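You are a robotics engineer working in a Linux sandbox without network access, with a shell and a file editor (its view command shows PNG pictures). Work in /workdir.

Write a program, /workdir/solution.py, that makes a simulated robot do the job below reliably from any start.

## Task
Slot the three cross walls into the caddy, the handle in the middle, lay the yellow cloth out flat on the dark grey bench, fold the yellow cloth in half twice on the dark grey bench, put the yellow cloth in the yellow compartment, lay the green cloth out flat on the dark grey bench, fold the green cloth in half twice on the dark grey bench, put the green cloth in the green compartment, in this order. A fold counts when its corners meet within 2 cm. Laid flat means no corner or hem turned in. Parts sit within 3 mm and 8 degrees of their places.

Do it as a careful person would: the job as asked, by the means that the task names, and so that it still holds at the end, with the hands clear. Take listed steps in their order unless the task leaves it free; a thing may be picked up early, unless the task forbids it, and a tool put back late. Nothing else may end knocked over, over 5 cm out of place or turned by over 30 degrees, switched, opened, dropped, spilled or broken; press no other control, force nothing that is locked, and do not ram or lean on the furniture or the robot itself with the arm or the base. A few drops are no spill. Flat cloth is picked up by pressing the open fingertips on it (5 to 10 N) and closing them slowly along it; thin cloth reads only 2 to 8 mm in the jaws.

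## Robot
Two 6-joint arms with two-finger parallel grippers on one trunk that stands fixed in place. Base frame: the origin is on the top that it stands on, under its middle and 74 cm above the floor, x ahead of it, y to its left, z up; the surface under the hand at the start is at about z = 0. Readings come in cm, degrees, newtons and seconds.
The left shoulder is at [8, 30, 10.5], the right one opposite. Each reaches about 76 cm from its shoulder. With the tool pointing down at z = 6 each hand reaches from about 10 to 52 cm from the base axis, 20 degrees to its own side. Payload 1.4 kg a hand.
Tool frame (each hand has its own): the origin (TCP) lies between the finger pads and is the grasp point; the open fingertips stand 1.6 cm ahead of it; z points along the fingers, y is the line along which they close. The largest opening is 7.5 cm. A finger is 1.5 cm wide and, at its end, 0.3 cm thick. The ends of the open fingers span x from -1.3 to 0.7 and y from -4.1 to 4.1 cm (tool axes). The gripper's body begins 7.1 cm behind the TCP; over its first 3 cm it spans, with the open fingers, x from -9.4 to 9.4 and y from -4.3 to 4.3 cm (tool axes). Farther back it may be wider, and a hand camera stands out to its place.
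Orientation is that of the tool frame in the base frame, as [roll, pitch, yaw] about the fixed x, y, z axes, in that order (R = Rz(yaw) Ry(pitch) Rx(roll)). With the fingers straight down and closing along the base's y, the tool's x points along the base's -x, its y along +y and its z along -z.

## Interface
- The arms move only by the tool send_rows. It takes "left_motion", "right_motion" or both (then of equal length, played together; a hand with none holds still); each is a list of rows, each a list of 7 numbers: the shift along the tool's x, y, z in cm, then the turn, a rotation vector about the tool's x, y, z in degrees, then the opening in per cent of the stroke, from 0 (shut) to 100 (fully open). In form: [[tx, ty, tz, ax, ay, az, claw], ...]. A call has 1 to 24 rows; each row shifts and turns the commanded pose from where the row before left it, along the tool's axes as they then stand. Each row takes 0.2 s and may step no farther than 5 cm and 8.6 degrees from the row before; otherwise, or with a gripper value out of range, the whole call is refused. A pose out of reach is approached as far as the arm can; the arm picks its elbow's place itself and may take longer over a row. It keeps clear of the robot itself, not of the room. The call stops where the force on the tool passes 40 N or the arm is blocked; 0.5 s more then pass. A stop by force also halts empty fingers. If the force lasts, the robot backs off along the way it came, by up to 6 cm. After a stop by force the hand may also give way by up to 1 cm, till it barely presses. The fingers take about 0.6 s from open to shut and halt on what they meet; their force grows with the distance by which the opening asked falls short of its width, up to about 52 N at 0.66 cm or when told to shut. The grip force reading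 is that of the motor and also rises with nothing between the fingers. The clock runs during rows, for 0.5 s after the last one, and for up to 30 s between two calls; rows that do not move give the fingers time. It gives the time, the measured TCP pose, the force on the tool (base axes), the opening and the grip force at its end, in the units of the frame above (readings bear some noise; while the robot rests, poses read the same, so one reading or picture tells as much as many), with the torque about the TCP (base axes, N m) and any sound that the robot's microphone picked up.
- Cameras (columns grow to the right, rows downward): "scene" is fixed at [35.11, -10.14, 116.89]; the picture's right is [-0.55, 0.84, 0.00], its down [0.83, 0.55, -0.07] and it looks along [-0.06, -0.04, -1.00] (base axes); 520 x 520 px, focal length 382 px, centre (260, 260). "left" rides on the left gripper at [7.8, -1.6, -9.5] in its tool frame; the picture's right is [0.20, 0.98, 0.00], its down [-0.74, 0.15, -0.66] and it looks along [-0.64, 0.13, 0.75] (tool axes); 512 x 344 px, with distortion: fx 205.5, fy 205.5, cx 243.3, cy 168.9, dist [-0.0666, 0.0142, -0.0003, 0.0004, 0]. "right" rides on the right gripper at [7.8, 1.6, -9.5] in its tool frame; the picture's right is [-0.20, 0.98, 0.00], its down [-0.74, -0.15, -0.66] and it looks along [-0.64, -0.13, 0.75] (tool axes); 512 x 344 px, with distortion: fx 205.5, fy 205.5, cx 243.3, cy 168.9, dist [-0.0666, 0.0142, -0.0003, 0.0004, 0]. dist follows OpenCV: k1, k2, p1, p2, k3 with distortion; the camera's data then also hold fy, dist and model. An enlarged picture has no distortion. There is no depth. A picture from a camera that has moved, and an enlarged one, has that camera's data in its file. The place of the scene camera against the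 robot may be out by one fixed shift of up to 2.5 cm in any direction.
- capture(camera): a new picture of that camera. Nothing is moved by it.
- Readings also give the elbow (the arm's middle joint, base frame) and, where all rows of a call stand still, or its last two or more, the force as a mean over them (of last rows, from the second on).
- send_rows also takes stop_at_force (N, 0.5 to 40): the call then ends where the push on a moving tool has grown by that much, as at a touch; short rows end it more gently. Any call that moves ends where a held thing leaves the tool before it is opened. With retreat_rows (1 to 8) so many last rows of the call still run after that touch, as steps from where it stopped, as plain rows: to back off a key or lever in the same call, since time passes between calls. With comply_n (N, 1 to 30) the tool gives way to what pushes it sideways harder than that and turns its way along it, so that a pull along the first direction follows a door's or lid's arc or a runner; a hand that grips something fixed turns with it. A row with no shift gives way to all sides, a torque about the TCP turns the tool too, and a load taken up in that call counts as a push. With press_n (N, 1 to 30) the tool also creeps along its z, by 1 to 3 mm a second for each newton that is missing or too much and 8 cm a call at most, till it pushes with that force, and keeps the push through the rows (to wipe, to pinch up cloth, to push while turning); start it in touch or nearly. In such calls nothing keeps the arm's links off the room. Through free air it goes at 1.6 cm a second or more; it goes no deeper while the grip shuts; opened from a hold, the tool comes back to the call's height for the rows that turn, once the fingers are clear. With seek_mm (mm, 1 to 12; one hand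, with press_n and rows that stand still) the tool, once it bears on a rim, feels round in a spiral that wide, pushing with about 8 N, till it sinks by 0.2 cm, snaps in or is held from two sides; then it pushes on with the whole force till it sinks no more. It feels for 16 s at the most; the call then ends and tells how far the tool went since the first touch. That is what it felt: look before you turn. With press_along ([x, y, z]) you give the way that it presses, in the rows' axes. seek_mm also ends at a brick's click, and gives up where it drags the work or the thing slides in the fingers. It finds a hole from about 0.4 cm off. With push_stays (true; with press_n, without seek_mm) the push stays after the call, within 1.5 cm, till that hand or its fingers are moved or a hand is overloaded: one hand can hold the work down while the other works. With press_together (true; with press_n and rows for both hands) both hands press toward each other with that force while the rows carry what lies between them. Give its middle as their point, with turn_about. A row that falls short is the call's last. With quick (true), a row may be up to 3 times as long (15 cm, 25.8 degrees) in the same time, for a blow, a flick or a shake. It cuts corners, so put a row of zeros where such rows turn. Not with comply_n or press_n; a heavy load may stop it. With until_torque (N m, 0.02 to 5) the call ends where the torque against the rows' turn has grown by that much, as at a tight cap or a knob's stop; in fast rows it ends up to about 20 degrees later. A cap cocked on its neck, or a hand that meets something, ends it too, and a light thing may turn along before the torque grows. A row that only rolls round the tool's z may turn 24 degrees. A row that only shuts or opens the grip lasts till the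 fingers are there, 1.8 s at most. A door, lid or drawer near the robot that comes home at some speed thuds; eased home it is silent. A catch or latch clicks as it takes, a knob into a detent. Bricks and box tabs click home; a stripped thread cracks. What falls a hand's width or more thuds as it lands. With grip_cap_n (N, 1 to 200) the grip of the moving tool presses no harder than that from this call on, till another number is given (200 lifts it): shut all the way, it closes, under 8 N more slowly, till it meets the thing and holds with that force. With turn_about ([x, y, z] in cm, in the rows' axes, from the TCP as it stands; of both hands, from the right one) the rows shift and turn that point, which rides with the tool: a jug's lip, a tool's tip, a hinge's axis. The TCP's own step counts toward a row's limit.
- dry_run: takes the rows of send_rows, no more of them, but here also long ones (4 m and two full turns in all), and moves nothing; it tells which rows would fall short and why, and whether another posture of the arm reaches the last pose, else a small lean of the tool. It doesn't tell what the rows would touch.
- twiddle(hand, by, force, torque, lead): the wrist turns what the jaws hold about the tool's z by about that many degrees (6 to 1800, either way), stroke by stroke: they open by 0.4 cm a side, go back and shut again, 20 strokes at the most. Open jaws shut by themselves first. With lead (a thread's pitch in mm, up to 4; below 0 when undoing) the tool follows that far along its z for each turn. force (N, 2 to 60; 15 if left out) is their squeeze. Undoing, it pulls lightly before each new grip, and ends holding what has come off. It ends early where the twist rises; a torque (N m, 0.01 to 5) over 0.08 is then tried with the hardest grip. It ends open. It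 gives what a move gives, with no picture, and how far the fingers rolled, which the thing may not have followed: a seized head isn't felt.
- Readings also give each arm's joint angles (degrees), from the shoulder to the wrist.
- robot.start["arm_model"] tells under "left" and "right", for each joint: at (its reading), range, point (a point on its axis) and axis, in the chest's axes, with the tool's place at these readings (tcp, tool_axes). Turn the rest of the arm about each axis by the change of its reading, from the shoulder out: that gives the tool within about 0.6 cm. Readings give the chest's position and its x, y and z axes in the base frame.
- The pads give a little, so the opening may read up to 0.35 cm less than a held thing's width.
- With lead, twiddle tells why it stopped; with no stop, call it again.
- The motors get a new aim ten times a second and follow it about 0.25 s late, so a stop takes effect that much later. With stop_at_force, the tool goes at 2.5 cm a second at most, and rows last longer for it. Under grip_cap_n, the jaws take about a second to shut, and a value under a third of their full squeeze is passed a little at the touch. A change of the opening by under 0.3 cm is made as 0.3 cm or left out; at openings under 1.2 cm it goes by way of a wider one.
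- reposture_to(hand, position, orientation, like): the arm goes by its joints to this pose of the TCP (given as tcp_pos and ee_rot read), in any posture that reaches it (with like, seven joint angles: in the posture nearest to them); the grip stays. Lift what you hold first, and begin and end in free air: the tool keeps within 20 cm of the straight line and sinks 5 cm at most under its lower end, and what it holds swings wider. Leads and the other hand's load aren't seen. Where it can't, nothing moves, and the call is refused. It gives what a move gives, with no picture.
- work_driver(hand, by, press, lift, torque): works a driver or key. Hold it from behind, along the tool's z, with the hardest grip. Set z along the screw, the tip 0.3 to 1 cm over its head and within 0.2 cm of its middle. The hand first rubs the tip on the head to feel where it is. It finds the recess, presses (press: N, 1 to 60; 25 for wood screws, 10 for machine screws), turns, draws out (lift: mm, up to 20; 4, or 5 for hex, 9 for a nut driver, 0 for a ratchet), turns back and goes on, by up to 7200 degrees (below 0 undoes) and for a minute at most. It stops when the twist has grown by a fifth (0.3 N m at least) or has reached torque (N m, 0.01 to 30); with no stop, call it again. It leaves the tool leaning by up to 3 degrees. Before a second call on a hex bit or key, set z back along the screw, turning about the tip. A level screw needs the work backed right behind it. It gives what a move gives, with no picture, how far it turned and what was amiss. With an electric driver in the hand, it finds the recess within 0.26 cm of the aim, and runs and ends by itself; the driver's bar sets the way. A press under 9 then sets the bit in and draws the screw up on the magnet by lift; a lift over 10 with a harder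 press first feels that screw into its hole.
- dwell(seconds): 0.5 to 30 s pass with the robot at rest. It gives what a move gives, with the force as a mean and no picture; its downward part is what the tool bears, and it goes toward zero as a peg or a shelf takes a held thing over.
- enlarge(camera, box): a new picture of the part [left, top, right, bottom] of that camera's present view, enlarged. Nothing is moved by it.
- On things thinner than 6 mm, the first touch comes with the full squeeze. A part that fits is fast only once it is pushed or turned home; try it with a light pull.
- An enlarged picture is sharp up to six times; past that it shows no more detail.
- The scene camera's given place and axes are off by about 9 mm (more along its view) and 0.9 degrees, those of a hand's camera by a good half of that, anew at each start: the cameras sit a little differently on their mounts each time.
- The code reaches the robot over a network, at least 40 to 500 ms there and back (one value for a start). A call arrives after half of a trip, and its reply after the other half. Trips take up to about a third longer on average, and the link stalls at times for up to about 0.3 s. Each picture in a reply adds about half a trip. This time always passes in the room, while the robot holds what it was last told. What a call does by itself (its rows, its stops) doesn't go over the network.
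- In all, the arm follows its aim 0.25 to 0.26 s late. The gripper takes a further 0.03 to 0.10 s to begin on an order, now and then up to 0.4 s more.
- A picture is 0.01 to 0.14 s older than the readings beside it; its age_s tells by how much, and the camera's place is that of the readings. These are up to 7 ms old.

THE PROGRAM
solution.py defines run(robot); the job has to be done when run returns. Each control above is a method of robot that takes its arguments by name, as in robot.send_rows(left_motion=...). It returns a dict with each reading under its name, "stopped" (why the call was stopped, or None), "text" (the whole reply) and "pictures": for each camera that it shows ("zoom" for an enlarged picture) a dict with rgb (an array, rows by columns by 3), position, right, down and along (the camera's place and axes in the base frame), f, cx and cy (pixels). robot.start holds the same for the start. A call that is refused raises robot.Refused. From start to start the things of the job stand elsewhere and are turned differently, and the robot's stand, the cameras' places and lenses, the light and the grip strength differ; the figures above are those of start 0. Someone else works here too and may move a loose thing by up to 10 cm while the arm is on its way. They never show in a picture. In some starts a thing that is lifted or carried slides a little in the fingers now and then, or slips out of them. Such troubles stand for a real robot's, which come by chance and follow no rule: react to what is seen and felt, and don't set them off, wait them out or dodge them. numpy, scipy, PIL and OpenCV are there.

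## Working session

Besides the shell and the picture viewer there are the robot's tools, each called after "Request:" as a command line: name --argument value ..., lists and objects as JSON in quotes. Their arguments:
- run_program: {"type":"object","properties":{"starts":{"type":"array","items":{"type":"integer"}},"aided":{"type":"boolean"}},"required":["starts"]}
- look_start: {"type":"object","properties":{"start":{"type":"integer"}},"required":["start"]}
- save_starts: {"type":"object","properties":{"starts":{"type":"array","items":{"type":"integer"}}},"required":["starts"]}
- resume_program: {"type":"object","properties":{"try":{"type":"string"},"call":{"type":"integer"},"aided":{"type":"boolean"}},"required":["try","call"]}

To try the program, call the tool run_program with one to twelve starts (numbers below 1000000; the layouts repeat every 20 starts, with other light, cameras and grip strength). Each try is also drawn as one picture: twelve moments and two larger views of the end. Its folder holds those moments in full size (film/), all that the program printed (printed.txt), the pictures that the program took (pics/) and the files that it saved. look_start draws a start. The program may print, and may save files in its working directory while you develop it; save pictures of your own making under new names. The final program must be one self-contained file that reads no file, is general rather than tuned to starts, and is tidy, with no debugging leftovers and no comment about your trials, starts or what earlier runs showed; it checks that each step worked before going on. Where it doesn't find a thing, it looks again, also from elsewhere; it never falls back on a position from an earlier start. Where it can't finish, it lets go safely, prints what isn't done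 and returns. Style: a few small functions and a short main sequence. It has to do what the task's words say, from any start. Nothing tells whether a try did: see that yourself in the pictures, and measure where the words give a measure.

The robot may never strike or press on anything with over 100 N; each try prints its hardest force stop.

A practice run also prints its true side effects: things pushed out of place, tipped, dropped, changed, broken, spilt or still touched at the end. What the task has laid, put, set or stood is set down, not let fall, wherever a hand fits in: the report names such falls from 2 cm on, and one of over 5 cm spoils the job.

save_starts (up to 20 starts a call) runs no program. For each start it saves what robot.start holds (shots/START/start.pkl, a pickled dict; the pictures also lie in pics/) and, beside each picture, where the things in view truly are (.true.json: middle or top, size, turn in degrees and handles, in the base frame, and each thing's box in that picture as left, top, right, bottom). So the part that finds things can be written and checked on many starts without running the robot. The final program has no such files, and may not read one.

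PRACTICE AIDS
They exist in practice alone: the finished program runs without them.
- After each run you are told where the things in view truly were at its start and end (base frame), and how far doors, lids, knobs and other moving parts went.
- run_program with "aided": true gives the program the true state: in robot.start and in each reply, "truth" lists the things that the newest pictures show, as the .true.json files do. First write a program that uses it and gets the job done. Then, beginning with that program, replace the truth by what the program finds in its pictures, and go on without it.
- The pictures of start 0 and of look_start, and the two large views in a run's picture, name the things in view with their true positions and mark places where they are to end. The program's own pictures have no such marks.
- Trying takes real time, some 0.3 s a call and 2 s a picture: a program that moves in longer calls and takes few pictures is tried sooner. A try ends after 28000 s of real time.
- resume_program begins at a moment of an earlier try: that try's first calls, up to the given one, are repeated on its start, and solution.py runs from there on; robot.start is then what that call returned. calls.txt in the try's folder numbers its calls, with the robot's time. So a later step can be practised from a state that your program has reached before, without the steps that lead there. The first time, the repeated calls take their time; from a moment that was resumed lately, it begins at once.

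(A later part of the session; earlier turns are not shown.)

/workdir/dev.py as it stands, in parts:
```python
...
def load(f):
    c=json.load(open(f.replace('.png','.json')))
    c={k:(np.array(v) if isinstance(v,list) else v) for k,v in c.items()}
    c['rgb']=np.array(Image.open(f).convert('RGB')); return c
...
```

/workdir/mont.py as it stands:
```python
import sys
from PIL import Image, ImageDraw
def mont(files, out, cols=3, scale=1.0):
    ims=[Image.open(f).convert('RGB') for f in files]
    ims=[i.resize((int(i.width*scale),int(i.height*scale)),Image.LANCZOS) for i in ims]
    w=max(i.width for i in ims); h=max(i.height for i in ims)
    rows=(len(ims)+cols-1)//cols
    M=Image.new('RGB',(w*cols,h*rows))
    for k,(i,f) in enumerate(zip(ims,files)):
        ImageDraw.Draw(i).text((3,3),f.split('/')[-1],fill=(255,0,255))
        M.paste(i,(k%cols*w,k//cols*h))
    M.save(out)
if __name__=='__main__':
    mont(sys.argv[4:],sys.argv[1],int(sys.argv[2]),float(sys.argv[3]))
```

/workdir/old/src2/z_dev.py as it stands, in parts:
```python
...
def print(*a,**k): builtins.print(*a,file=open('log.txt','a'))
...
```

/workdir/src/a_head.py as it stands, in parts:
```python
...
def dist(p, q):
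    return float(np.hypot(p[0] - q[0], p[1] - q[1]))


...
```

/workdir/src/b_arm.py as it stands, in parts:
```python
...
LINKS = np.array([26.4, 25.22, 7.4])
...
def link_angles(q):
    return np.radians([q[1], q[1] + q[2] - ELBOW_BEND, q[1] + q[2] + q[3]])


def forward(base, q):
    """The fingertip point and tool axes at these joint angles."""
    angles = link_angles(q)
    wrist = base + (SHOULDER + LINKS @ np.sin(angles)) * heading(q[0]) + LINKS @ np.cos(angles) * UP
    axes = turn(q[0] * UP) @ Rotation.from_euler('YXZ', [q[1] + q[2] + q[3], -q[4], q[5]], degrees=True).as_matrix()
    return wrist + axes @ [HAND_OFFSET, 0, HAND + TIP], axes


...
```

```bash
cd /workdir; cat src/g_walls.py src/h_cloth.py
```

```text
# ---------------------------------------------------------------- the walls

HOVER, WALL_OPENING = 4.6, 2.6


def plan_grasp(cell, wall, goal):
    """The cost, the wall's pose, its goal and the hand's pose on it, for the best grasp that suits both; or None."""
    arm, found = cell.right, []
    depth = 3.7 if wall.high[:, 2].max() > 4 else 1.8
    for lean, offset, *flips in itertools.product(range(0, 41, 5), (2, 0, -2, -4) if depth < 2 else (2, 0), (0, 180), (0, 180)):
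        grasp = np.array([offset, 0, depth]), tool(0, lean)
        ends = [(body.origin, body.axes @ turn(flip * UP)) for body, flip in zip((wall, goal), flips)]
        poses = [carried(grasp, ORIGIN, end) for end in ends]
        margin = min(arm.margin(*raised(pose, height)) for pose in poses for height in (0, HOVER + 1))
        lenses = [arm.eye.carried(ORIGIN, pose).origin for pose in poses]
        room = min(min(dist(lens, arm.base) - 8, cell.caddy.gap(lens) - 3) for lens in lenses)
        if margin > 4 and room > 0:
            found.append((lean + abs(offset) + 6 * max(3 - room, 0) + max(10 - margin, 0), *ends, grasp))
    return min(found, key=lambda plan: plan[0], default=None)


def grip(arm, holder, pose, look_at, opening, widths):
    """Close the fingers at `pose` on a part of `holder`, corrected by what `look_at` makes of the hand's picture."""
    arm.move(*arm.route(*raised(pose, HOVER), 12, opening))
    pose = carried(pose, holder.pose, look_at(look(arm)).pose)
    arm.move(*arm.route(*raised(pose, 2.5), 0)[3:], step=2)
    arm.move(pose, step=1.3)
    settle(arm, tries=1)
    log(arm, 'before grip')  # dev
    arm.move((None, None, 0), (None, None, 0), grip=1.5)
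    log(arm, 'gripped')  # dev
    if not widths[0] < arm.width < widths[1]:
        raise Lost('the fingers missed')
    return pose


def refine_wall(cell, view, wall, caddy):
    """The wall, which is on or over the caddy, where a picture of its face shows it along its length and in height."""
    view = view.carried(cell.locate(view, caddy, [wall]).pose, caddy.pose)
    along, across, up = wall.axes.T
    found, share = fit(view, wall, freedoms(wall.point(0, 0, 2), [.7 * along, .08 * across, .5 * up], [3 * across, .3 * up]),
                       [caddy, *cell.screens()])
    note(f'   wall share {share:.2f} moved {(found.origin - wall.origin) @ wall.axes} {turn_of(wall.axes.T @ found.axes)}')  # dev
    keep(view, [found], [caddy] + cell.screens())  # dev
    if share < SEEN:
        raise Lost('the wall is not to be seen')
    return found


def offset_of(wall, goal):
    """How far the wall's worse end is from its goal along its length, across it and in height."""
    return np.abs([(wall.point(end, 0, 0) - goal.point(end, 0, 0)) @ goal.axes for end in (-10, 10)]).max(0)


def align_wall(cell, wall, goal):
    """Bring the held wall right over its slot; gives the hand's pose that seats it."""
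    arm = cell.right
    for _ in range(4):
        caddy, pose = cell.locate(look(arm), cell.caddy, [wall.carried(ORIGIN, arm.pose)]), arm.pose
        seen, seat = refine_wall(cell, look(cell.left), wall.carried(ORIGIN, pose), caddy), goal.carried(cell.caddy.pose, caddy.pose)
        wall, end = seen.carried(pose, ORIGIN), carried(pose, seen.pose, seat.pose)
        off = offset_of(seen, seat.placed(*raised(seat.pose, HOVER)))
        note(f'  align off {off} true {true_wall(cell, goal)}')  # dev
        if (off < (.2, .15, .5)).all():
            break
        arm.move(raised(end, HOVER))
        settle(arm, within=.07)
    return wall, end, caddy


def seat_wall(cell, wall, goal):
    """Lower the held wall (given in the hand's axes) into its slot, and see that it is down."""
    arm = cell.right
    for _ in range(4):
        wall, (tip, axes), caddy = align_wall(cell, wall, goal)
        arm.move((tip + 2 * UP, axes), step=.7)
        log(arm, 'half down')  # dev
        if arm.pose[0][2] < tip[2] + 2.5:
            along = .35 * goal.axes[:, 0]
            arm.move((tip + .7 * UP,), (tip + .5 * UP + along,), (tip + .3 * UP - along,), (tip - .3 * UP,), step=.4)
            log(arm, 'down')  # dev
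            seen = refine_wall(cell, look(cell.left), wall.carried(ORIGIN, arm.pose), caddy)
            off = offset_of(seen, goal.carried(cell.caddy.pose, caddy.pose))
            note(f'  seated off {off} true {true_wall(cell, goal)}')  # dev
            if (off < (.4, .4, .25)).all():
                return
            wall = seen.carried(arm.pose, ORIGIN)
        arm.move((tip + HOVER * UP, axes), step=1.5)
    raise Trouble('a wall does not go down in its slot')


def slot_wall(cell, index):
    """Take a wall from the rest and put it in this slot."""
    arm, goal = cell.right, cell.slot(index)
    walls = {place: PLACES[place].placed(cell.rest.point(0, place, .5), cell.rest.axes)
             for place in cell.waiting if bool(place) == bool(index)}
    plans = {place: plan for place, wall in walls.items() if (plan := plan_grasp(cell, wall, goal))}
    if not plans:
        raise Trouble('no grasp suits both the rest and the slot')
    place = min(plans, key=lambda place: plans[place][0])
    _, start, end, grasp = plans[place]
    note(f'== slot {index} place {place} grasp {grasp[0]} lean {np.degrees(np.arcsin(grasp[1][0, 2])):.0f}')  # dev
    goal = goal.placed(*end)
    lookout = viewpoint(cell.left, np.r_[goal.corners(), goal.corners() + HOVER * UP], -130 if goal.origin[0] < 29 else -50, clear=13)
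    cell.left.move(*cell.left.route(*lookout, 13, 0))
    pose = grip(arm, cell.rest, carried(grasp, ORIGIN, start), lambda view: cell.locate(view, cell.rest, [cell.caddy]),
                WALL_OPENING, (.25, .7))
    cell.waiting.remove(place)
    cell.rest = rest_with(cell.waiting).placed(*cell.rest.pose)
    arm.move(raised(pose, HOVER), step=1.5)
    arm.move(*arm.route(*raised(carried(grasp, ORIGIN, end), HOVER), pose[0][2] + (7.2 if index else HOVER)), step=2.5, spin=5)
    settle(arm)
    seat_wall(cell, goal.carried(carried(grasp, ORIGIN, end), ORIGIN), goal)
    arm.move((None, None, WALL_OPENING), (None, None, WALL_OPENING), raised(arm.pose, 6), step=2, grip=1)
    cell.slotted.append(index)
    note(f'  released {true_wall(cell, goal)}')  # dev


def move_rest(cell, place, axes=None):
    """Carry the empty rest, by one of its rails, to this place."""
    arm, rest, found = cell.right, cell.rest, []
    turns = [axes @ turn(flip * UP) for flip in (0, 180)] if axes is not None else [turn(a * UP) for a in range(0, 360, 15)]
    for rail, yaw, lean, goal in itertools.product((-4.8, 4.8), (-90, 90), (0, 10, 20), turns):
        grasp = np.array([rail, 1.6 * np.sign(yaw), .75]), tool(yaw, lean)
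        poses = [carried(grasp, ORIGIN, end) for end in (rest.pose, (place, goal))]
        margin = min(arm.margin(*pose) for pose in poses)
        room = min(min(dist(p, arm.base), dist(p, (0, 0)) + 5) for pose in poses for p in (pose[0], arm.eye.carried(ORIGIN, pose).origin))
        found.append((min(margin, 12) + min(room, 18) - lean / 10 - np.linalg.norm(turn_of(goal @ rest.axes.T)) / 60, len(found), *poses))
    _, _, start, end = max(found)
    note(f'== move rest {start[0]} {arm.attitude(*start)} -> {end[0]} {arm.attitude(*end)}')  # dev
    pose = grip(arm, rest, start, lambda view: cell.locate(view, rest, [cell.caddy]), 3.6, (1.2, 2))
    arm.move(raised(pose, 1.5), raised(end, 1.5), step=2, spin=4)
    arm.move(raised(end, -.1), step=.8)
    arm.move((None, None, 3.6), (None, None, 3.6), raised(end, 6), step=2, grip=1)
    cell.rest = upright(cell.locate(look(arm), rest.carried(start, end), [cell.caddy]))


# ---------------------------------------------------------------- seeing the cloths

SIDE, CELL = 28.2, .2
DIAGONALS = np.array([[1, 1, 0], [-1, 1, 0], [-1, -1, 0], [1, -1, 0.]])


class Patch(Placed):
    """A cloth's outline, with the rectangle round it, whose x lies within 45 degrees of the base's."""

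    def __init__(self, points):
        self.points, self.area = points, len(points) * CELL ** 2
        middle, _, angle = cv2.minAreaRect(np.float32(points[:, :2]))
        self.origin, self.axes = at(middle), turn(wrap(angle, 90) * UP)
        local = (points - self.origin) @ self.axes
        self.size = np.ptp(local, axis=0)[:2] + CELL
        reach = local @ DIAGONALS.T
        self.corners = np.array([points[r > r.max() - CELL].mean(0) for r in reach.T]) + CELL / 2 * DIAGONALS @ self.axes.T

    @property
    def angle(self):
        return bearing(self.axes[:, 0])


def cloth_patch(cell, view, colour):
    """The largest patch of this colour on the bench, or None."""
    grid = ground_grid((-25, -102), (62, 2), CELL, .15)
    mask = view.sample(grid, tints(view)[colour]) > .5
    for body in (cell.caddy, cell.rest):
        mask &= ~within((grid - body.origin) @ body.axes, *(body.high.max(0)[:2] + 1.2)).astype(bool)
    labels, count = ndimage.label(ndimage.binary_opening(mask, iterations=2))
    sizes = np.bincount(labels.ravel(), minlength=2)[1:]
    if sizes.max() * CELL ** 2 < 40:
        return None
    return Patch(at([0, 0], -.15) + grid[ndimage.binary_fill_holes(labels == 1 + sizes.argmax())])


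def see_cloth(cell, colour, expected):
    """The cloth from above, with the arms out of the way of the place where it is expected."""
    for _ in range(3):
        if expected[1] < -42:
            cell.stand_aside(right=35, radius=36)
        else:
            cell.stand_aside()
        around = expected + 24 * DIAGONALS
        view = cell.overhead(None if expected[1] < -42 else around)
        patch = cloth_patch(cell, view, colour) or cloth_patch(cell, cell.overhead(), colour)
        if patch is None:
            expected = at([30, -85 - expected[1]])
        elif (patch.origin[1] < -42) == (expected[1] < -42):
            note(f'  see {colour} at {patch.origin[:2]} {patch.angle:.1f} size {patch.size} area {patch.area:.0f} {true_cloth(cell, colour, patch)}')  # dev
            keep_patch(view, patch)  # dev
            return patch
        else:
            expected = patch.origin
    raise Trouble(f'the {colour} cloth was not found')


# ---------------------------------------------------------------- handling the cloths

PINCH = 5.5


def least_lean(arm, stops):
    """The least lean at which the hand reaches all stops (point, yaw), or None."""
    return next((lean for lean in range(0, 41, 5) if all(arm.margin(p, tool(yaw, lean)) > 5 for p, yaw in stops)), None)


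def press(spots, opening, depth=1.):
    """Press open fingertips on the bench at a pose for each arm, so that both fingers bear."""
    arms = list(spots)
    drive({arm: arm.route(*raised(pose, 2.5), 9, opening) for arm, pose in spots.items()})
    settle(*arms, within=.2, tries=2)
    drive({arm: [raised(pose, -.5)] for arm, pose in spots.items()}, step=1)
    drive({arm: [(at(arm.aim[0], arm.pose[0][2] - depth),)] for arm in arms})
    steps, last = dict.fromkeys(arms, 1.2), dict.fromkeys(arms, 0.)
    for _ in range(5):
        plans = {}
        for arm in arms:
            axis = unit(np.cross(UP, arm.aim[1][:, 1]))
            moment = arm.read('moment') @ axis
            log(arm, f'level {moment:.2f}')  # dev
            if abs(moment) > .016 * opening and steps[arm] > .4:
                steps[arm] /= 2 if moment * last[arm] < 0 else 1
                plans[arm], last[arm] = [(None, turn(-np.sign(moment) * steps[arm] * axis) @ arm.aim[1])], moment
        if not plans:
            break
        drive(plans)


def pinch(spots):
    """Gather a ridge of cloth between the fingers at a pose for each arm."""
    press(spots, PINCH)
    openings = [*np.linspace(PINCH, 1.3, 8)[1:], 0]
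    for rows in ([[0, 0, .011 * (-1) ** i, 0, 0, 0, 100 * w / STROKE] for i, w in enumerate(openings)], [[0] * 7]):
        reply = next(iter(spots)).robot.send_rows(**{arm.name + '_motion': rows for arm in spots})
    for arm in spots:
        arm.reply, arm.opening = reply, 0
        log(arm, 'pinched')  # dev


def slide(cell, patch, goal, angle):
    """Press on the cloth's middle and slide it round the arm's base to the goal, turning it by `angle`."""
    arm, start = cell.right, patch.origin
    ends = np.array([[dist(p, arm.base), bearing(p - arm.base)] for p in (start, goal)])
    shares = np.linspace(0, 1, int(max(dist(start, goal) / 3, abs(angle) / 6)) + 2)
    path = np.array([at(arm.base + radius * heading(way)) for radius, way in ends[0] + shares[:, None] * (ends[1] - ends[0])])
    found = []
    for yaw in range(-180, 180, 10):
        yaws = yaw + angle * shares
        lean = least_lean(arm, [(p + z * UP, y) for p, y in zip(path[::2], yaws[::2]) for z in (-1, 3)] + [(goal + 3 * UP, yaws[-1])])
        if lean is not None:
            sideways = np.mean([abs(step @ heading(y + 90)) for step, y in zip(np.diff(path, axis=0), yaws)])
            found.append((sideways + lean / 30, yaw, lean))
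    if not found:
        raise Trouble('the cloth is out of reach')
    _, yaw, lean = min(found)
    note(f' slide {start} -> {goal} by {angle:.0f} yaw {yaw} lean {lean}')  # dev
    press({arm: (start, tool(yaw, lean))}, STROKE)
    tip, axes = arm.aim
    arm.move(*[(p + tip[2] * UP, turn(angle * t * UP) @ axes) for p, t in zip(path[1:], shares[1:])], step=1.8, spin=4)
    log(arm, 'slid')  # dev
    arm.move((at(goal, 6),), step=2)


def fold_place(cell):
    return at([cell.right.base[0] + 26, cell.caddy.origin[1] - 14.5 - SIDE / 2])


def lay_flat(cell, colour):
    """Bring the cloth, flat and square, to where both hands reach it."""
    goal, expected = fold_place(cell), at([25, -62])
    for _ in range(5):
        patch = see_cloth(cell, colour, expected)
        if dist(patch.origin, goal) < 2 and abs(patch.angle) < 6:
            return patch
        far = dist(patch.origin, goal) > 20
        expected = goal + (at([1, -6]) if far else 0)
        swing = bearing(expected - cell.right.base) - bearing(patch.origin - cell.right.base)
        slide(cell, patch, expected, min((-patch.angle, 90 - patch.angle), key=lambda angle: abs(angle - swing / 2)))
    raise Trouble(f'the {colour} cloth could not be laid flat')


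LAYING = [(-2, 13.5, 18), (4, 11, 22), (10, 6.5, 26), (15, 2.2, 30), (17, 1.3, 30)]  # ahead, height and the fingers' tilt


def fold(cell, points, yaws, way, start):
    """Pinch a ridge at the points, lift it till both halves hang, and lay them down from `start` along `way`."""
    middle, paths = np.mean(list(points.values()), axis=0), {}
    shifts = [(0 * UP, 0), (10 * UP, 10)] + [(start - middle + ahead * way + height * UP, tilt) for ahead, height, tilt in LAYING]
    for arm, point in points.items():
        for lean in range(0, 41, 5):
            paths[arm] = [(point + shift, turn(tilt * np.cross(UP, way)) @ tool(yaws[arm], lean)) for shift, tilt in shifts]
            if min(arm.margin(*pose) for pose in paths[arm]) > 4:
                break
        else:
            raise Trouble('the fold is out of reach')
        note(f' fold {arm.name} {point} lean {lean}', A(*[arm.margin(*pose) for pose in paths[arm]]))  # dev
    pinch({arm: path[0] for arm, path in paths.items()})
    drive({arm: path[1:3] for arm, path in paths.items()}, step=1.5)
    for arm in paths: log(arm, 'hung'); look(arm)  # dev
    note('   hung', true_cloth(cell, DEV['colour']))  # dev
    drive({arm: path[3:] for arm, path in paths.items()}, step=1.5)
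    look(cell.right); note('   laid', true_cloth(cell, DEV['colour']))  # dev
    drive({arm: [(path[-1][0] + .5 * way + .5 * UP, None, 2.5), (path[-1][0] + 3.5 * way + 5 * UP,)] for arm, path in paths.items()},
          step=1.5, grip=1)


def fold_once(cell, colour, patch):
    left, right = patch.corners[:2].mean(0), patch.corners[2:].mean(0)
    across = unit(right - left)
    way = np.cross(across, UP)
    fold(cell, {cell.left: left + 2 * across, cell.right: right - 2 * across}, dict.fromkeys(cell.arms, bearing(across)),
         way, patch.origin - 9 * way)
    return see_cloth(cell, colour, patch.origin)


def fold_twice(cell, colour, patch):
    near, far = patch.corners[1:3].mean(0), patch.corners[[0, 3]].mean(0)
    way = -np.cross(UP, unit(far - near))
    fold(cell, {cell.right: (near + far) / 2}, {cell.right: bearing(far - near)}, way, patch.origin - 7 * way)
    return see_cloth(cell, colour, patch.origin)
```

```bash
cd /workdir; cat src/z_dev.py e9.py e10.py t14.py lg.sh ed.py
```

```text
import time, pickle, builtins, traceback
np.set_printoptions(precision=2, suppress=True, linewidth=200)
T0=time.time(); DEV={'n':0,'truth':{},'t':0,'calls':0}
def note(*a): builtins.print(*a,file=open('log.txt','a'))
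def A(*v): return np.array(v,float)
class Spy:
    def __init__(s,robot): s.r=robot; s.start=robot.start; s.Refused=robot.Refused; s.see(robot.start)
    def see(s,r):
        if r.get('truth') is not None and r.get('pictures'): DEV['truth']=r['truth']
        DEV['t']=r.get('t',DEV['t'])
    def __getattr__(s,k):
        def f(**kw):
            DEV['calls']+=1
            r=getattr(s.r,k)(**kw); s.see(r)
            if r.get('stopped'): note('   STOP',DEV['calls'],str(r['stopped'])[:150])
            return r
        return f
def log(a,what=''):
    p,R=a.pose
    note(f"  {what} {a.name[0]} t={DEV['t']} c={DEV['calls']} real={time.time()-T0:.0f} tip={p} d={p-a.aim[0]} dR={turn_of(R@a.aim[1].T).round(1)} F={a.read('wrist_force')} w={a.width}")
def things(name): return [t for t in DEV['truth'] if t['name']==name]
def true_wall(cell,goal):
    W=things('end wall')+things('handle wall'); C=things('cloth caddy')
    if not W or not C: return None
    w=min(W,key=lambda t:dist(t['centre'],goal.origin)); c=C[0]; R=turn(wrap(c['yaw']-90,180)*UP)
    d=(A(*w['centre'])-at(c['centre']))@R; d[0]=wrap(d[0],PITCH); d[2]-=.5+w['size'][2]/2
    return f"{d} yaw {wrap(w['yaw']-c['yaw'],180):.0f} tilt {w['tilt']} z {w['foot_top_z']} caddy {c['centre'][:2]} {c['yaw']}"
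def keep_image(im,tag=''):
    DEV['n']+=1; cv2.imwrite(f"k{DEV['n']:03d}_{DEV['calls']}{tag}.jpg",np.ascontiguousarray(im[...,::-1]))
def keep(v,bodies,others=()):
    im=v.rgb.copy()
    for b in bodies:
        for u in outline(v,b,list(others),.4)[1]:
            x,y=u.round().astype(int); im[y,x]=(255,0,255)
    keep_image(im)
def safe(f,*a,**k):
    try: return f(*a,**k)
    except Trouble as e: note('   TROUBLE',e)
def true_cloth(cell,colour,patch=None):
    T=things(colour+' cloth'); C=things('cloth caddy') or [DEV.get('cad')]
    if not T: return 'unseen'
    c=DEV['cad']=C[0]; t=T[0]
    P=np.array([carried((A(*p),np.eye(3)),(at(c['centre']),turn(wrap(c['yaw']-90,180)*UP)),cell.caddy.pose)[0] for p in t['own_corners']])
    D=sorted(np.linalg.norm(a-b) for a,b in itertools.combinations(P,2))
    s=f"TRUE open {t['lies_open']} top {t['top_z']} d {A(*D).round(1)} corners {' '.join(str(p.round(1)) for p in P)}"
    if patch is not None and D[0]>20: s+=f" err {A(*[min(dist(p,q) for p in P) for q in patch.corners]).round(1)}"
    return s
def keep_patch(v,patch):
    g=ground_grid(patch.origin-22,patch.origin+22,.11)[::-1,::-1]; im=v.sample(g)
    for c in patch.corners: cv2.circle(im,tuple(int(x) for x in ((g[0,0]-c)[1::-1]/.11)),3,(255,0,255),1)
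    keep_image(im,'c')
def run(robot):
    cell=Cell(Spy(robot))
    try:
        survey(cell); cell.find_rest()
        note('rest',cell.rest.origin,things('wall rest')[0]['centre'],things('cloth caddy')[0]['centre'])
        for index in (0,1,-1): slot_wall(cell,index)
        home=cell.rest.pose
        move_rest(cell,A(6,-13.5,0)); note(things('wall rest'))
        colour=DEV['colour']='yellow'
        p=lay_flat(cell,colour); p=fold_once(cell,colour,p); p=fold_twice(cell,colour,p)
        log(cell.right,'end')
    except Exception: note(traceback.format_exc())
def run(robot):
    arms=[Arm(robot,'left'),Arm(robot,'right')]; rng=np.random.default_rng(3); data=[]
    DEAD_BAND[:]=0
    for i in range(16):
        base={}
        for a in arms:
            while True:
                tip=at(a.base+rng.uniform(18,56)*heading(a.side*rng.uniform(-10,25)),rng.uniform(9,14))
                try: pose=a.reaching(tip,(rng.uniform(0,30),rng.uniform(-20,20),rng.uniform(-100,100)))
                except Trouble: continue
                if a.margin(*pose)>9 and dist(a.eye.carried(ORIGIN,pose).origin,a.base)>13: base[a]=pose; break
        drive({a:a.route(*base[a],10) for a in arms})
        for k in range(4):
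            s=rng.choice([-1,1],6) if k%2==0 else -s
            rows={}
            for a in arms:
                q=a.joints(*base[a]); q0=inverse(a.base,*a.command)
                mid=q-s*1.5; end=q+s*1.5
                rows[a]=[a.row(q0+t*(mid-q0)) for t in (.5,1,1,1)]+[a.row(mid+t*(end-mid)) for t in ((.5,1) if i%2 else np.linspace(0,1,7)[1:])]
            send(rows)
            for a in arms: data.append((a.name,i%2,s,inverse(a.base,*a.command),inverse(a.base,*a.reading),a.read('wrist_force'),a.read('moment')))
        r=robot.dwell(seconds=1.5)
        for a in arms:
            a.reply=r; data.append((a.name,2,s,inverse(a.base,*a.command),inverse(a.base,*a.reading),a.read('wrist_force'),a.read('moment')))
    pickle.dump(data,open('lag.pkl','wb'))
from lib import *
import matplotlib; matplotlib.use('Agg'); import matplotlib.pyplot as plt
fig,ax=plt.subplots(6,6,figsize=(17,11))
r=0
for n in (0,2,8):
  D=pickle.load(open(f'runs/016_start{n}/lag.pkl','rb'))
  for h in ('left','right'):
    d=[x for x in D if x[0]==h]; m=np.array([x[1] for x in d]); s=np.array([x[2] for x in d]); lag=np.array([x[3]-x[4] for x in d]); q=np.array([x[4] for x in d])
    base=np.array([6,30 if h=='left' else -30,10.5]); S=np.array([np.sin(link_angles(x)) for x in q]); P=[forward(base,x) for x in q]
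    hand=np.array([dist(p-9*a[:,2],base)-2 for p,a in P])
    G=np.c_[hand,hand,hand-26.4*S[:,0],hand-26.4*S[:,0]-25.2*S[:,1],q[:,4],q[:,5]]
    for j in range(6):
        for mm,c in ((0,'b'),(1,'r'),(2,'g')):
            for sg,mk in ((1,'^'),(-1,'v')):
                k=(m==mm)&(s[:,j]==sg); ax[r,j].plot(G[k,j],lag[k,j],c+mk,ms=4)
        ax[r,j].grid(); ax[r,j].set_ylim(-1.8,1.8)
    r+=1
plt.tight_layout(); plt.savefig('v/m.png',dpi=80)
# lg.sh RUN STARTS PATTERN [WIDTH]
for s in $2; do echo "--- $s"; grep -v "^  File\|^    [a-z~^]\|^      *[~^]\|Traceback" runs/$1_start$s/log.txt | grep -- "$3" | sed 's/ real=[0-9]*//; s/  */ /g; s/\[ /[/g; s/ \]/]/g' | cut -c1-${4:-200}; done
def sub(f,a,b,n=1):
    f='/workdir/src/'+f
    s=open(f).read(); assert s.count(a)>=1,(f,a); assert n==0 or s.count(a)==1,(f,a,s.count(a)); open(f,'w').write(s.replace(a,b))
def cut(f,a,b,new):
    "replace from the start of a up to the start of b (b=None: to the end)"
    f='/workdir/src/'+f
    s=open(f).read(); i=s.index(a); j=len(s) if b is None else s.index(b,i+1); open(f,'w').write(s[:i]+new+s[j:])
```

```bash
cd /workdir; cat > t14.py <<'E'
from lib import *
np.set_printoptions(precision=2,suppress=True,linewidth=200)
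allrows={j:[] for j in range(6)}
for n in (0,2,8):
  D=pickle.load(open(f'runs/016_start{n}/lag.pkl','rb'))
  for h in ('left','right'):
    d=[x for x in D if x[0]==h]; m=np.array([x[1] for x in d]); s=np.array([x[2] for x in d]); lag=np.array([x[3]-x[4] for x in d]); q=np.array([x[4] for x in d])
    base=np.array([6,30 if h=='left' else -30,10.5]); S=np.array([np.sin(link_angles(x)) for x in q]); P=[forward(base,x) for x in q]
    hand=np.array([dist(p-9*a[:,2],base)-2 for p,a in P])
    G=np.c_[hand,hand,hand-26.4*S[:,0],hand-26.4*S[:,0]-25.2*S[:,1],q[:,4],q[:,5]]
    print(n,h)
    for j in range(6):
        k=m<3; g=(G[:,j]-G[:,j].mean())/G[:,j].std()
        M=np.c_[np.ones(len(m)),g,s[:,j],s[:,j]*g,s[:,j]*(m==1),s[:,j]*(m==2)]
        c,*_=np.linalg.lstsq(M,lag[:,j],rcond=None); r=lag[:,j]-M@c
        print('  J',j+1,'G %.0f±%.0f'%(G[:,j].mean(),G[:,j].std()),'bias,g,fric,fric*g,slow,dwell',c,'rms %.2f max %.2f'%(r.std(),abs(r).max()))
E
python3 t14.py
```

```text
0 left
  J 1 G 31±10 bias,g,fric,fric*g,slow,dwell [ 0.1  -0.04  0.46 -0.04 -0.12 -0.13] rms 0.16 max 0.60
  J 2 G 31±10 bias,g,fric,fric*g,slow,dwell [-0.29 -0.05  1.08  0.3  -0.   -0.05] rms 0.23 max 0.51
  J 3 G 28±2 bias,g,fric,fric*g,slow,dwell [-0.1   0.04  1.02  0.04 -0.1   0.03] rms 0.36 max 1.27
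  J 4 G 3±2 bias,g,fric,fric*g,slow,dwell [ 0.   -0.03  1.02  0.06  0.11 -0.04] rms 0.20 max 0.66
  J 5 G 8±14 bias,g,fric,fric*g,slow,dwell [-0.01  0.12  1.13  0.01 -0.   -0.17] rms 0.19 max 0.41
  J 6 G 5±54 bias,g,fric,fric*g,slow,dwell [ 0.1  -0.04  0.68 -0.02  0.17 -0.16] rms 0.18 max 0.68
0 right
  J 1 G 31±7 bias,g,fric,fric*g,slow,dwell [-0.14  0.01  0.43 -0.05 -0.08 -0.1 ] rms 0.17 max 0.45
  J 2 G 31±7 bias,g,fric,fric*g,slow,dwell [-0.33 -0.14  1.08  0.28 -0.09 -0.12] rms 0.17 max 0.50
  J 3 G 28±2 bias,g,fric,fric*g,slow,dwell [-0.03  0.03  0.96 -0.02 -0.01 -0.14] rms 0.30 max 0.92
  J 4 G 3±2 bias,g,fric,fric*g,slow,dwell [-0.    0.01  0.99  0.05  0.07 -0.16] rms 0.19 max 0.56
  J 5 G 1±15 bias,g,fric,fric*g,slow,dwell [ 0.05  0.11  0.96 -0.02  0.08 -0.15] rms 0.17 max 0.40
  J 6 G -13±51 bias,g,fric,fric*g,slow,dwell [-0.18  0.04  0.85 -0.01  0.17 -0.1 ] rms 0.17 max 0.42
2 left
  J 1 G 31±10 bias,g,fric,fric*g,slow,dwell [ 0.09 -0.03  0.35 -0.03 -0.11 -0.08] rms 0.17 max 0.60
  J 2 G 31±10 bias,g,fric,fric*g,slow,dwell [-0.28 -0.04  1.06  0.34 -0.02 -0.01] rms 0.24 max 0.69
  J 3 G 28±2 bias,g,fric,fric*g,slow,dwell [-0.13  0.05  1.11 -0.01 -0.03 -0.05] rms 0.32 max 1.51
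  J 4 G 3±2 bias,g,fric,fric*g,slow,dwell [-0.01 -0.02  0.87  0.06  0.18 -0.08] rms 0.17 max 0.67
  J 5 G 8±14 bias,g,fric,fric*g,slow,dwell [ 0.04  0.08  1.06  0.02  0.06 -0.08] rms 0.16 max 0.37
  J 6 G 5±54 bias,g,fric,fric*g,slow,dwell [ 0.12 -0.06  0.81  0.    0.04 -0.14] rms 0.17 max 0.50
2 right
  J 1 G 31±7 bias,g,fric,fric*g,slow,dwell [-0.11  0.02  0.41 -0.04 -0.12 -0.1 ] rms 0.14 max 0.30
  J 2 G 31±7 bias,g,fric,fric*g,slow,dwell [-0.32 -0.1   1.17  0.22 -0.08 -0.07] rms 0.20 max 0.50
  J 3 G 28±2 bias,g,fric,fric*g,slow,dwell [-0.03  0.09  0.91 -0.02  0.02 -0.15] rms 0.31 max 1.01
  J 4 G 3±2 bias,g,fric,fric*g,slow,dwell [ 0.01 -0.01  0.93  0.03  0.1  -0.12] rms 0.21 max 0.63
  J 5 G 1±15 bias,g,fric,fric*g,slow,dwell [-0.    0.08  0.88  0.    0.09 -0.12] rms 0.15 max 0.39
  J 6 G -13±51 bias,g,fric,fric*g,slow,dwell [-0.15 -0.01  0.92  0.    0.12 -0.12] rms 0.17 max 0.48
8 left
  J 1 G 31±10 bias,g,fric,fric*g,slow,dwell [ 0.13 -0.07  0.48 -0.05 -0.08 -0.09] rms 0.15 max 0.49
  J 2 G 31±10 bias,g,fric,fric*g,slow,dwell [-0.28 -0.01  1.05  0.21  0.11 -0.03] rms 0.35 max 1.35
  J 3 G 28±2 bias,g,fric,fric*g,slow,dwell [-0.02  0.02  1.02  0.   -0.15 -0.12] rms 0.41 max 1.72
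  J 4 G 3±2 bias,g,fric,fric*g,slow,dwell [-0.03 -0.03  0.8   0.07  0.21 -0.16] rms 0.24 max 0.89
  J 5 G 8±14 bias,g,fric,fric*g,slow,dwell [-0.03  0.08  0.91  0.02  0.04 -0.16] rms 0.15 max 0.47
  J 6 G 5±54 bias,g,fric,fric*g,slow,dwell [ 0.16 -0.05  0.74 -0.02  0.14 -0.17] rms 0.15 max 0.47
8 right
  J 1 G 31±7 bias,g,fric,fric*g,slow,dwell [-0.11  0.02  0.41 -0.05 -0.08 -0.11] rms 0.15 max 0.30
  J 2 G 31±7 bias,g,fric,fric*g,slow,dwell [-0.38 -0.07  1.07  0.25 -0.03 -0.09] rms 0.21 max 0.49
  J 3 G 28±2 bias,g,fric,fric*g,slow,dwell [ 0.04  0.05  1.01  0.03 -0.1  -0.22] rms 0.36 max 0.99
  J 4 G 3±2 bias,g,fric,fric*g,slow,dwell [ 0.01  0.01  0.98 -0.    0.18 -0.06] rms 0.22 max 0.57
  J 5 G 1±15 bias,g,fric,fric*g,slow,dwell [ 0.04  0.11  1.05  0.01  0.07 -0.06] rms 0.17 max 0.41
  J 6 G -13±51 bias,g,fric,fric*g,slow,dwell [-0.12  0.01  0.87  0.02  0.16 -0.12] rms 0.19 max 0.50
```

```bash
cd /workdir; cat > t14.py <<'E'
from lib import *
np.set_printoptions(precision=3,suppress=True,linewidth=200)
R=[]
for n in (0,2,8):
  for x in pickle.load(open(f'runs/016_start{n}/lag.pkl','rb')): R.append((1 if x[0]=='left' else -1,x[1],x[2],x[3]-x[4],x[4]))
side=np.array([r[0] for r in R]); m=np.array([r[1] for r in R]); s=np.array([r[2] for r in R]); lag=np.array([r[3] for r in R]); q=np.array([r[4] for r in R])
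S=np.array([np.sin(link_angles(x)) for x in q]); reach=S@LINKS
print(reach.mean(),reach.std())
for j in range(6):
    M=np.c_[np.ones(len(m)),side,S,q[:,4]/30,s[:,j],s[:,j,None]*S]
    c,*_=np.linalg.lstsq(M,lag[:,j],rcond=None); r=lag[:,j]-M@c
    M2=np.c_[M,np.delete(s,j,1)]; c2,*_=np.linalg.lstsq(M2,lag[:,j],rcond=None); r2=lag[:,j]-M2@c2
    print(j+1,c,'rms %.2f'%r.std(),'cross',c2[-5:],'%.2f'%r2.std())
j=1
M=np.c_[np.ones(len(m)),reach,s[:,j],s[:,j]*reach]; c,*_=np.linalg.lstsq(M,lag[:,j],rcond=None); print(c,(lag[:,j]-M@c).std())
E
python3 t14.py; bash lg.sh 015 "0" "." 170 | sed -n 1,45p
```

```text
30.193630342768202 8.782100769875736
1 [ 1.201  0.117 -0.1   -1.272  0.233 -0.054 -1.569 -0.143  2.026 -0.194] rms 0.17 cross [-0.003  0.025  0.016 -0.043  0.007] 0.16
2 [-1.581  0.02  -0.115  1.447 -0.516  0.052 -5.727  0.858  6.648  0.309] rms 0.24 cross [-0.007 -0.03  -0.003 -0.02   0.011] 0.23
3 [ 2.475 -0.029  0.185 -2.752  0.641 -0.078 -3.991 -0.212  5.045 -0.106] rms 0.33 cross [ 0.025 -0.012 -0.005  0.013 -0.006] 0.33
4 [ 0.685 -0.019 -0.039 -0.611 -0.283  0.068  0.013  0.049  0.79   0.501] rms 0.23 cross [-0.012  0.009 -0.001 -0.024  0.007] 0.23
5 [-1.156 -0.034  0.052  1.159 -0.05   0.209  2.434 -0.073 -1.461  0.053] rms 0.20 cross [-0.047  0.001  0.011 -0.023  0.009] 0.19
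6 [ 1.49   0.145 -0.135 -1.592  0.332 -0.04  -3.913  0.098  4.695  0.255] rms 0.21 cross [-0.022 -0.005  0.005  0.017 -0.029] 0.21
[-0.128 -0.006  0.146  0.03 ] 0.25170623081044313
--- 0
survey share 0.49 [0.52 0.49 0.45 0.56 0.56 0.55] misfits [0.91 0.84 0.6 0.73 0.94 0.36] caddy [30.96 5.63 0.] 0.21
 left [0.06 0.04 0.02 0.8 0.66 -0.22 0.08 0.23 0. -0.64 0.24 0.59 0.11 0.04 0.06]
 right [-0.05 -0. 0.01 -0.23 1.07 -1.39 -0.11 -0.23 -0.04 0.51 0.33 -1.03 -0.19 -0.14 0.1]
rest [28.19 -15.18 0.] [28.1, -15.3, 0.8] [31.0, 5.5, 2.0]
== slot 0 place 0 grasp [0. 0. 3.7] lean 10
 locate share 0.43 moved [0.31 -0.05 -0.1] [0.16 0.06 -0.17]
 before grip r t=39.2 c=20 tip=[28.71 -15.1 4.] d=[0.21 0.14 -0.1] dR=[0.3 -0.4 -0.2] F=[1.3 2.1 -0.3] w=2.57
 gripped r t=40.7 c=21 tip=[28.7 -15.13 4.01] d=[0.2 0.11 -0.09] dR=[0. -0.5 -0.] F=[2. 2.4 -0.1] w=0.42
 locate share 0.62 moved [-0.2 0.19 0.2] [0.44 0.05 -0.13]
 locate share 0.27 moved [0.15 0.03 -0.57] [0.09 0.19 0.33]
 wall share 0.34 moved [-0.07 -0.01 0.22] [-0. -0.2 -0.01]
 align off [0.25 0.33 0.12] true [0.3 -0.5 4.6] yaw 0 tilt 1 z [4.8, 11.5] caddy [31.0, 5.5] 90.0
 locate share 0.61 moved [-0.24 0.24 0.22] [0.42 -0.04 -0.08]
 locate share 0.27 moved [0.19 -0.03 -0.58] [0.11 0.28 0.31]
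 wall share 0.34 moved [-0.09 -0. 0.02] [-0. 0.5 -0.01]
 align off [0.19 0.07 0.25] true [0. -0.4 4.4] yaw 0 tilt 1 z [4.7, 11.3] caddy [31.0, 5.5] 90.0
 half down r t=59.5 c=35 tip=[30.59 5.85 5.25] d=[-0.12 -0.14 -0.93] dR=[-1.2 0.8 0.] F=[3. 5.2 0.2] w=0.42
 down r t=62.2 c=36 tip=[30.57 6.06 4.57] d=[-0.15 0.07 0.69] dR=[0.5 -0.1 0.1] F=[1. 1.8 6.9] w=0.42
 locate share 0.24 moved [0.13 0.11 -0.53] [0.15 0.3 0.19]
 wall share 0.37 moved [-0.24 -0.01 0.27] [-0. 3.61 0.04]
 seated off [0.15 0.15 1.2] true [0. -0.3 0.5] yaw 0 tilt 3 z [0.5, 7.8] caddy [30.9, 5.5] 90.0
 locate share 0.58 moved [-0.46 0.1 0.09] [0.17 0.19 -0.19]
 locate share 0.26 moved [0.32 0.11 -0.44] [0.31 0.07 0.32]
 wall share 0.32 moved [-1.09 0.04 -0.56] [-0. 1.76 0.06]
 align off [0.75 0.33 0.85] true [-0.1 -0.3 4.8] yaw 0 tilt 3 z [4.8, 12.1] caddy [30.9, 5.5] 90.0
 locate share 0.61 moved [-0.11 0.06 0.24] [0.3 -0.07 -0.62]
 locate share 0.26 moved [-0.03 0.21 -0.58] [0.24 0.33 0.75]
 wall share 0.32 moved [1.02 -0.04 0.39] [-0. -1.7 -0.1]
 align off [1.03 0.38 0.47] true [-0.3 0.8 4.7] yaw 0 tilt 2 z [4.9, 11.7] caddy [30.9, 5.5] 90.0
 locate share 0.57 moved [-0.16 0.15 0.25] [0.42 -0.07 -0.56]
 locate share 0.26 moved [0.01 0.12 -0.6] [0.16 0.35 0.67]
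 wall share 0.34 moved [-0.05 -0. -0.04] [-0. -0.17 -0.01]
 align off [0.02 0.14 0.05] true [0.1 -0.1 4.5] yaw -1 tilt 0 z [5.0, 11.2] caddy [30.9, 5.5] 90.0
 half down r t=78.0 c=52 tip=[30.67 5.95 5.97] d=[-0.11 -0.1 -0.23] dR=[-0.6 0.2 0.2] F=[2.6 3.6 0.8] w=0.42
 down r t=80.6 c=53 tip=[30.62 6.05 4.73] d=[-0.16 0. 0.83] dR=[0.1 -0.3 0.3] F=[0.2 -0.4 5.5] w=0.42
 locate share 0.24 moved [0.03 0.24 -0.53] [0.15 0.32 0.6]
 wall share 0.38 moved [-0.07 -0.01 0.33] [0. 2.7 0.02]
 seated off [0.07 0.18 1.3] true [0. -0.3 0.7] yaw 0 tilt 2 z [0.8, 7.7] caddy [30.9, 5.5] 90.0
 locate share 0.58 moved [-0.32 0.18 0.14] [0.31 0.05 -0.34]
 locate share 0.25 moved [0.19 0.02 -0.49] [0.2 0.21 0.38]
 wall share 0.32 moved [-0.74 0.02 -0.39] [-0. 1.56 0.04]
 align off [0.63 0.22 0.93] true [0. -0.3 4.8] yaw 0 tilt 2 z [4.9, 11.9] caddy [30.9, 5.5] 90.0
 locate share 0.59 moved [-0.13 0.12 0.18] [0.35 0.01 -0.63]
 locate share 0.26 moved [0. 0.12 -0.53] [0.19 0.28 0.64]
```

```bash
cd /workdir; ls runs/015_start0 | head -20; cd runs/015_start0; python3 ../../mont.py ../../v/m.png 2 1.5 $(ls k0*.jpg | sed -n '2,5p')
```

```text
calls.txt
film
film.png
k001_17.jpg
k002_27.jpg
k003_28.jpg
k004_28.jpg
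k005_33.jpg
k006_34.jpg
k007_34.jpg
k008_37.jpg
k009_37.jpg
k010_39.jpg
k011_40.jpg
k012_40.jpg
k013_44.jpg
k014_45.jpg
k015_45.jpg
k016_50.jpg
k017_51.jpg
```

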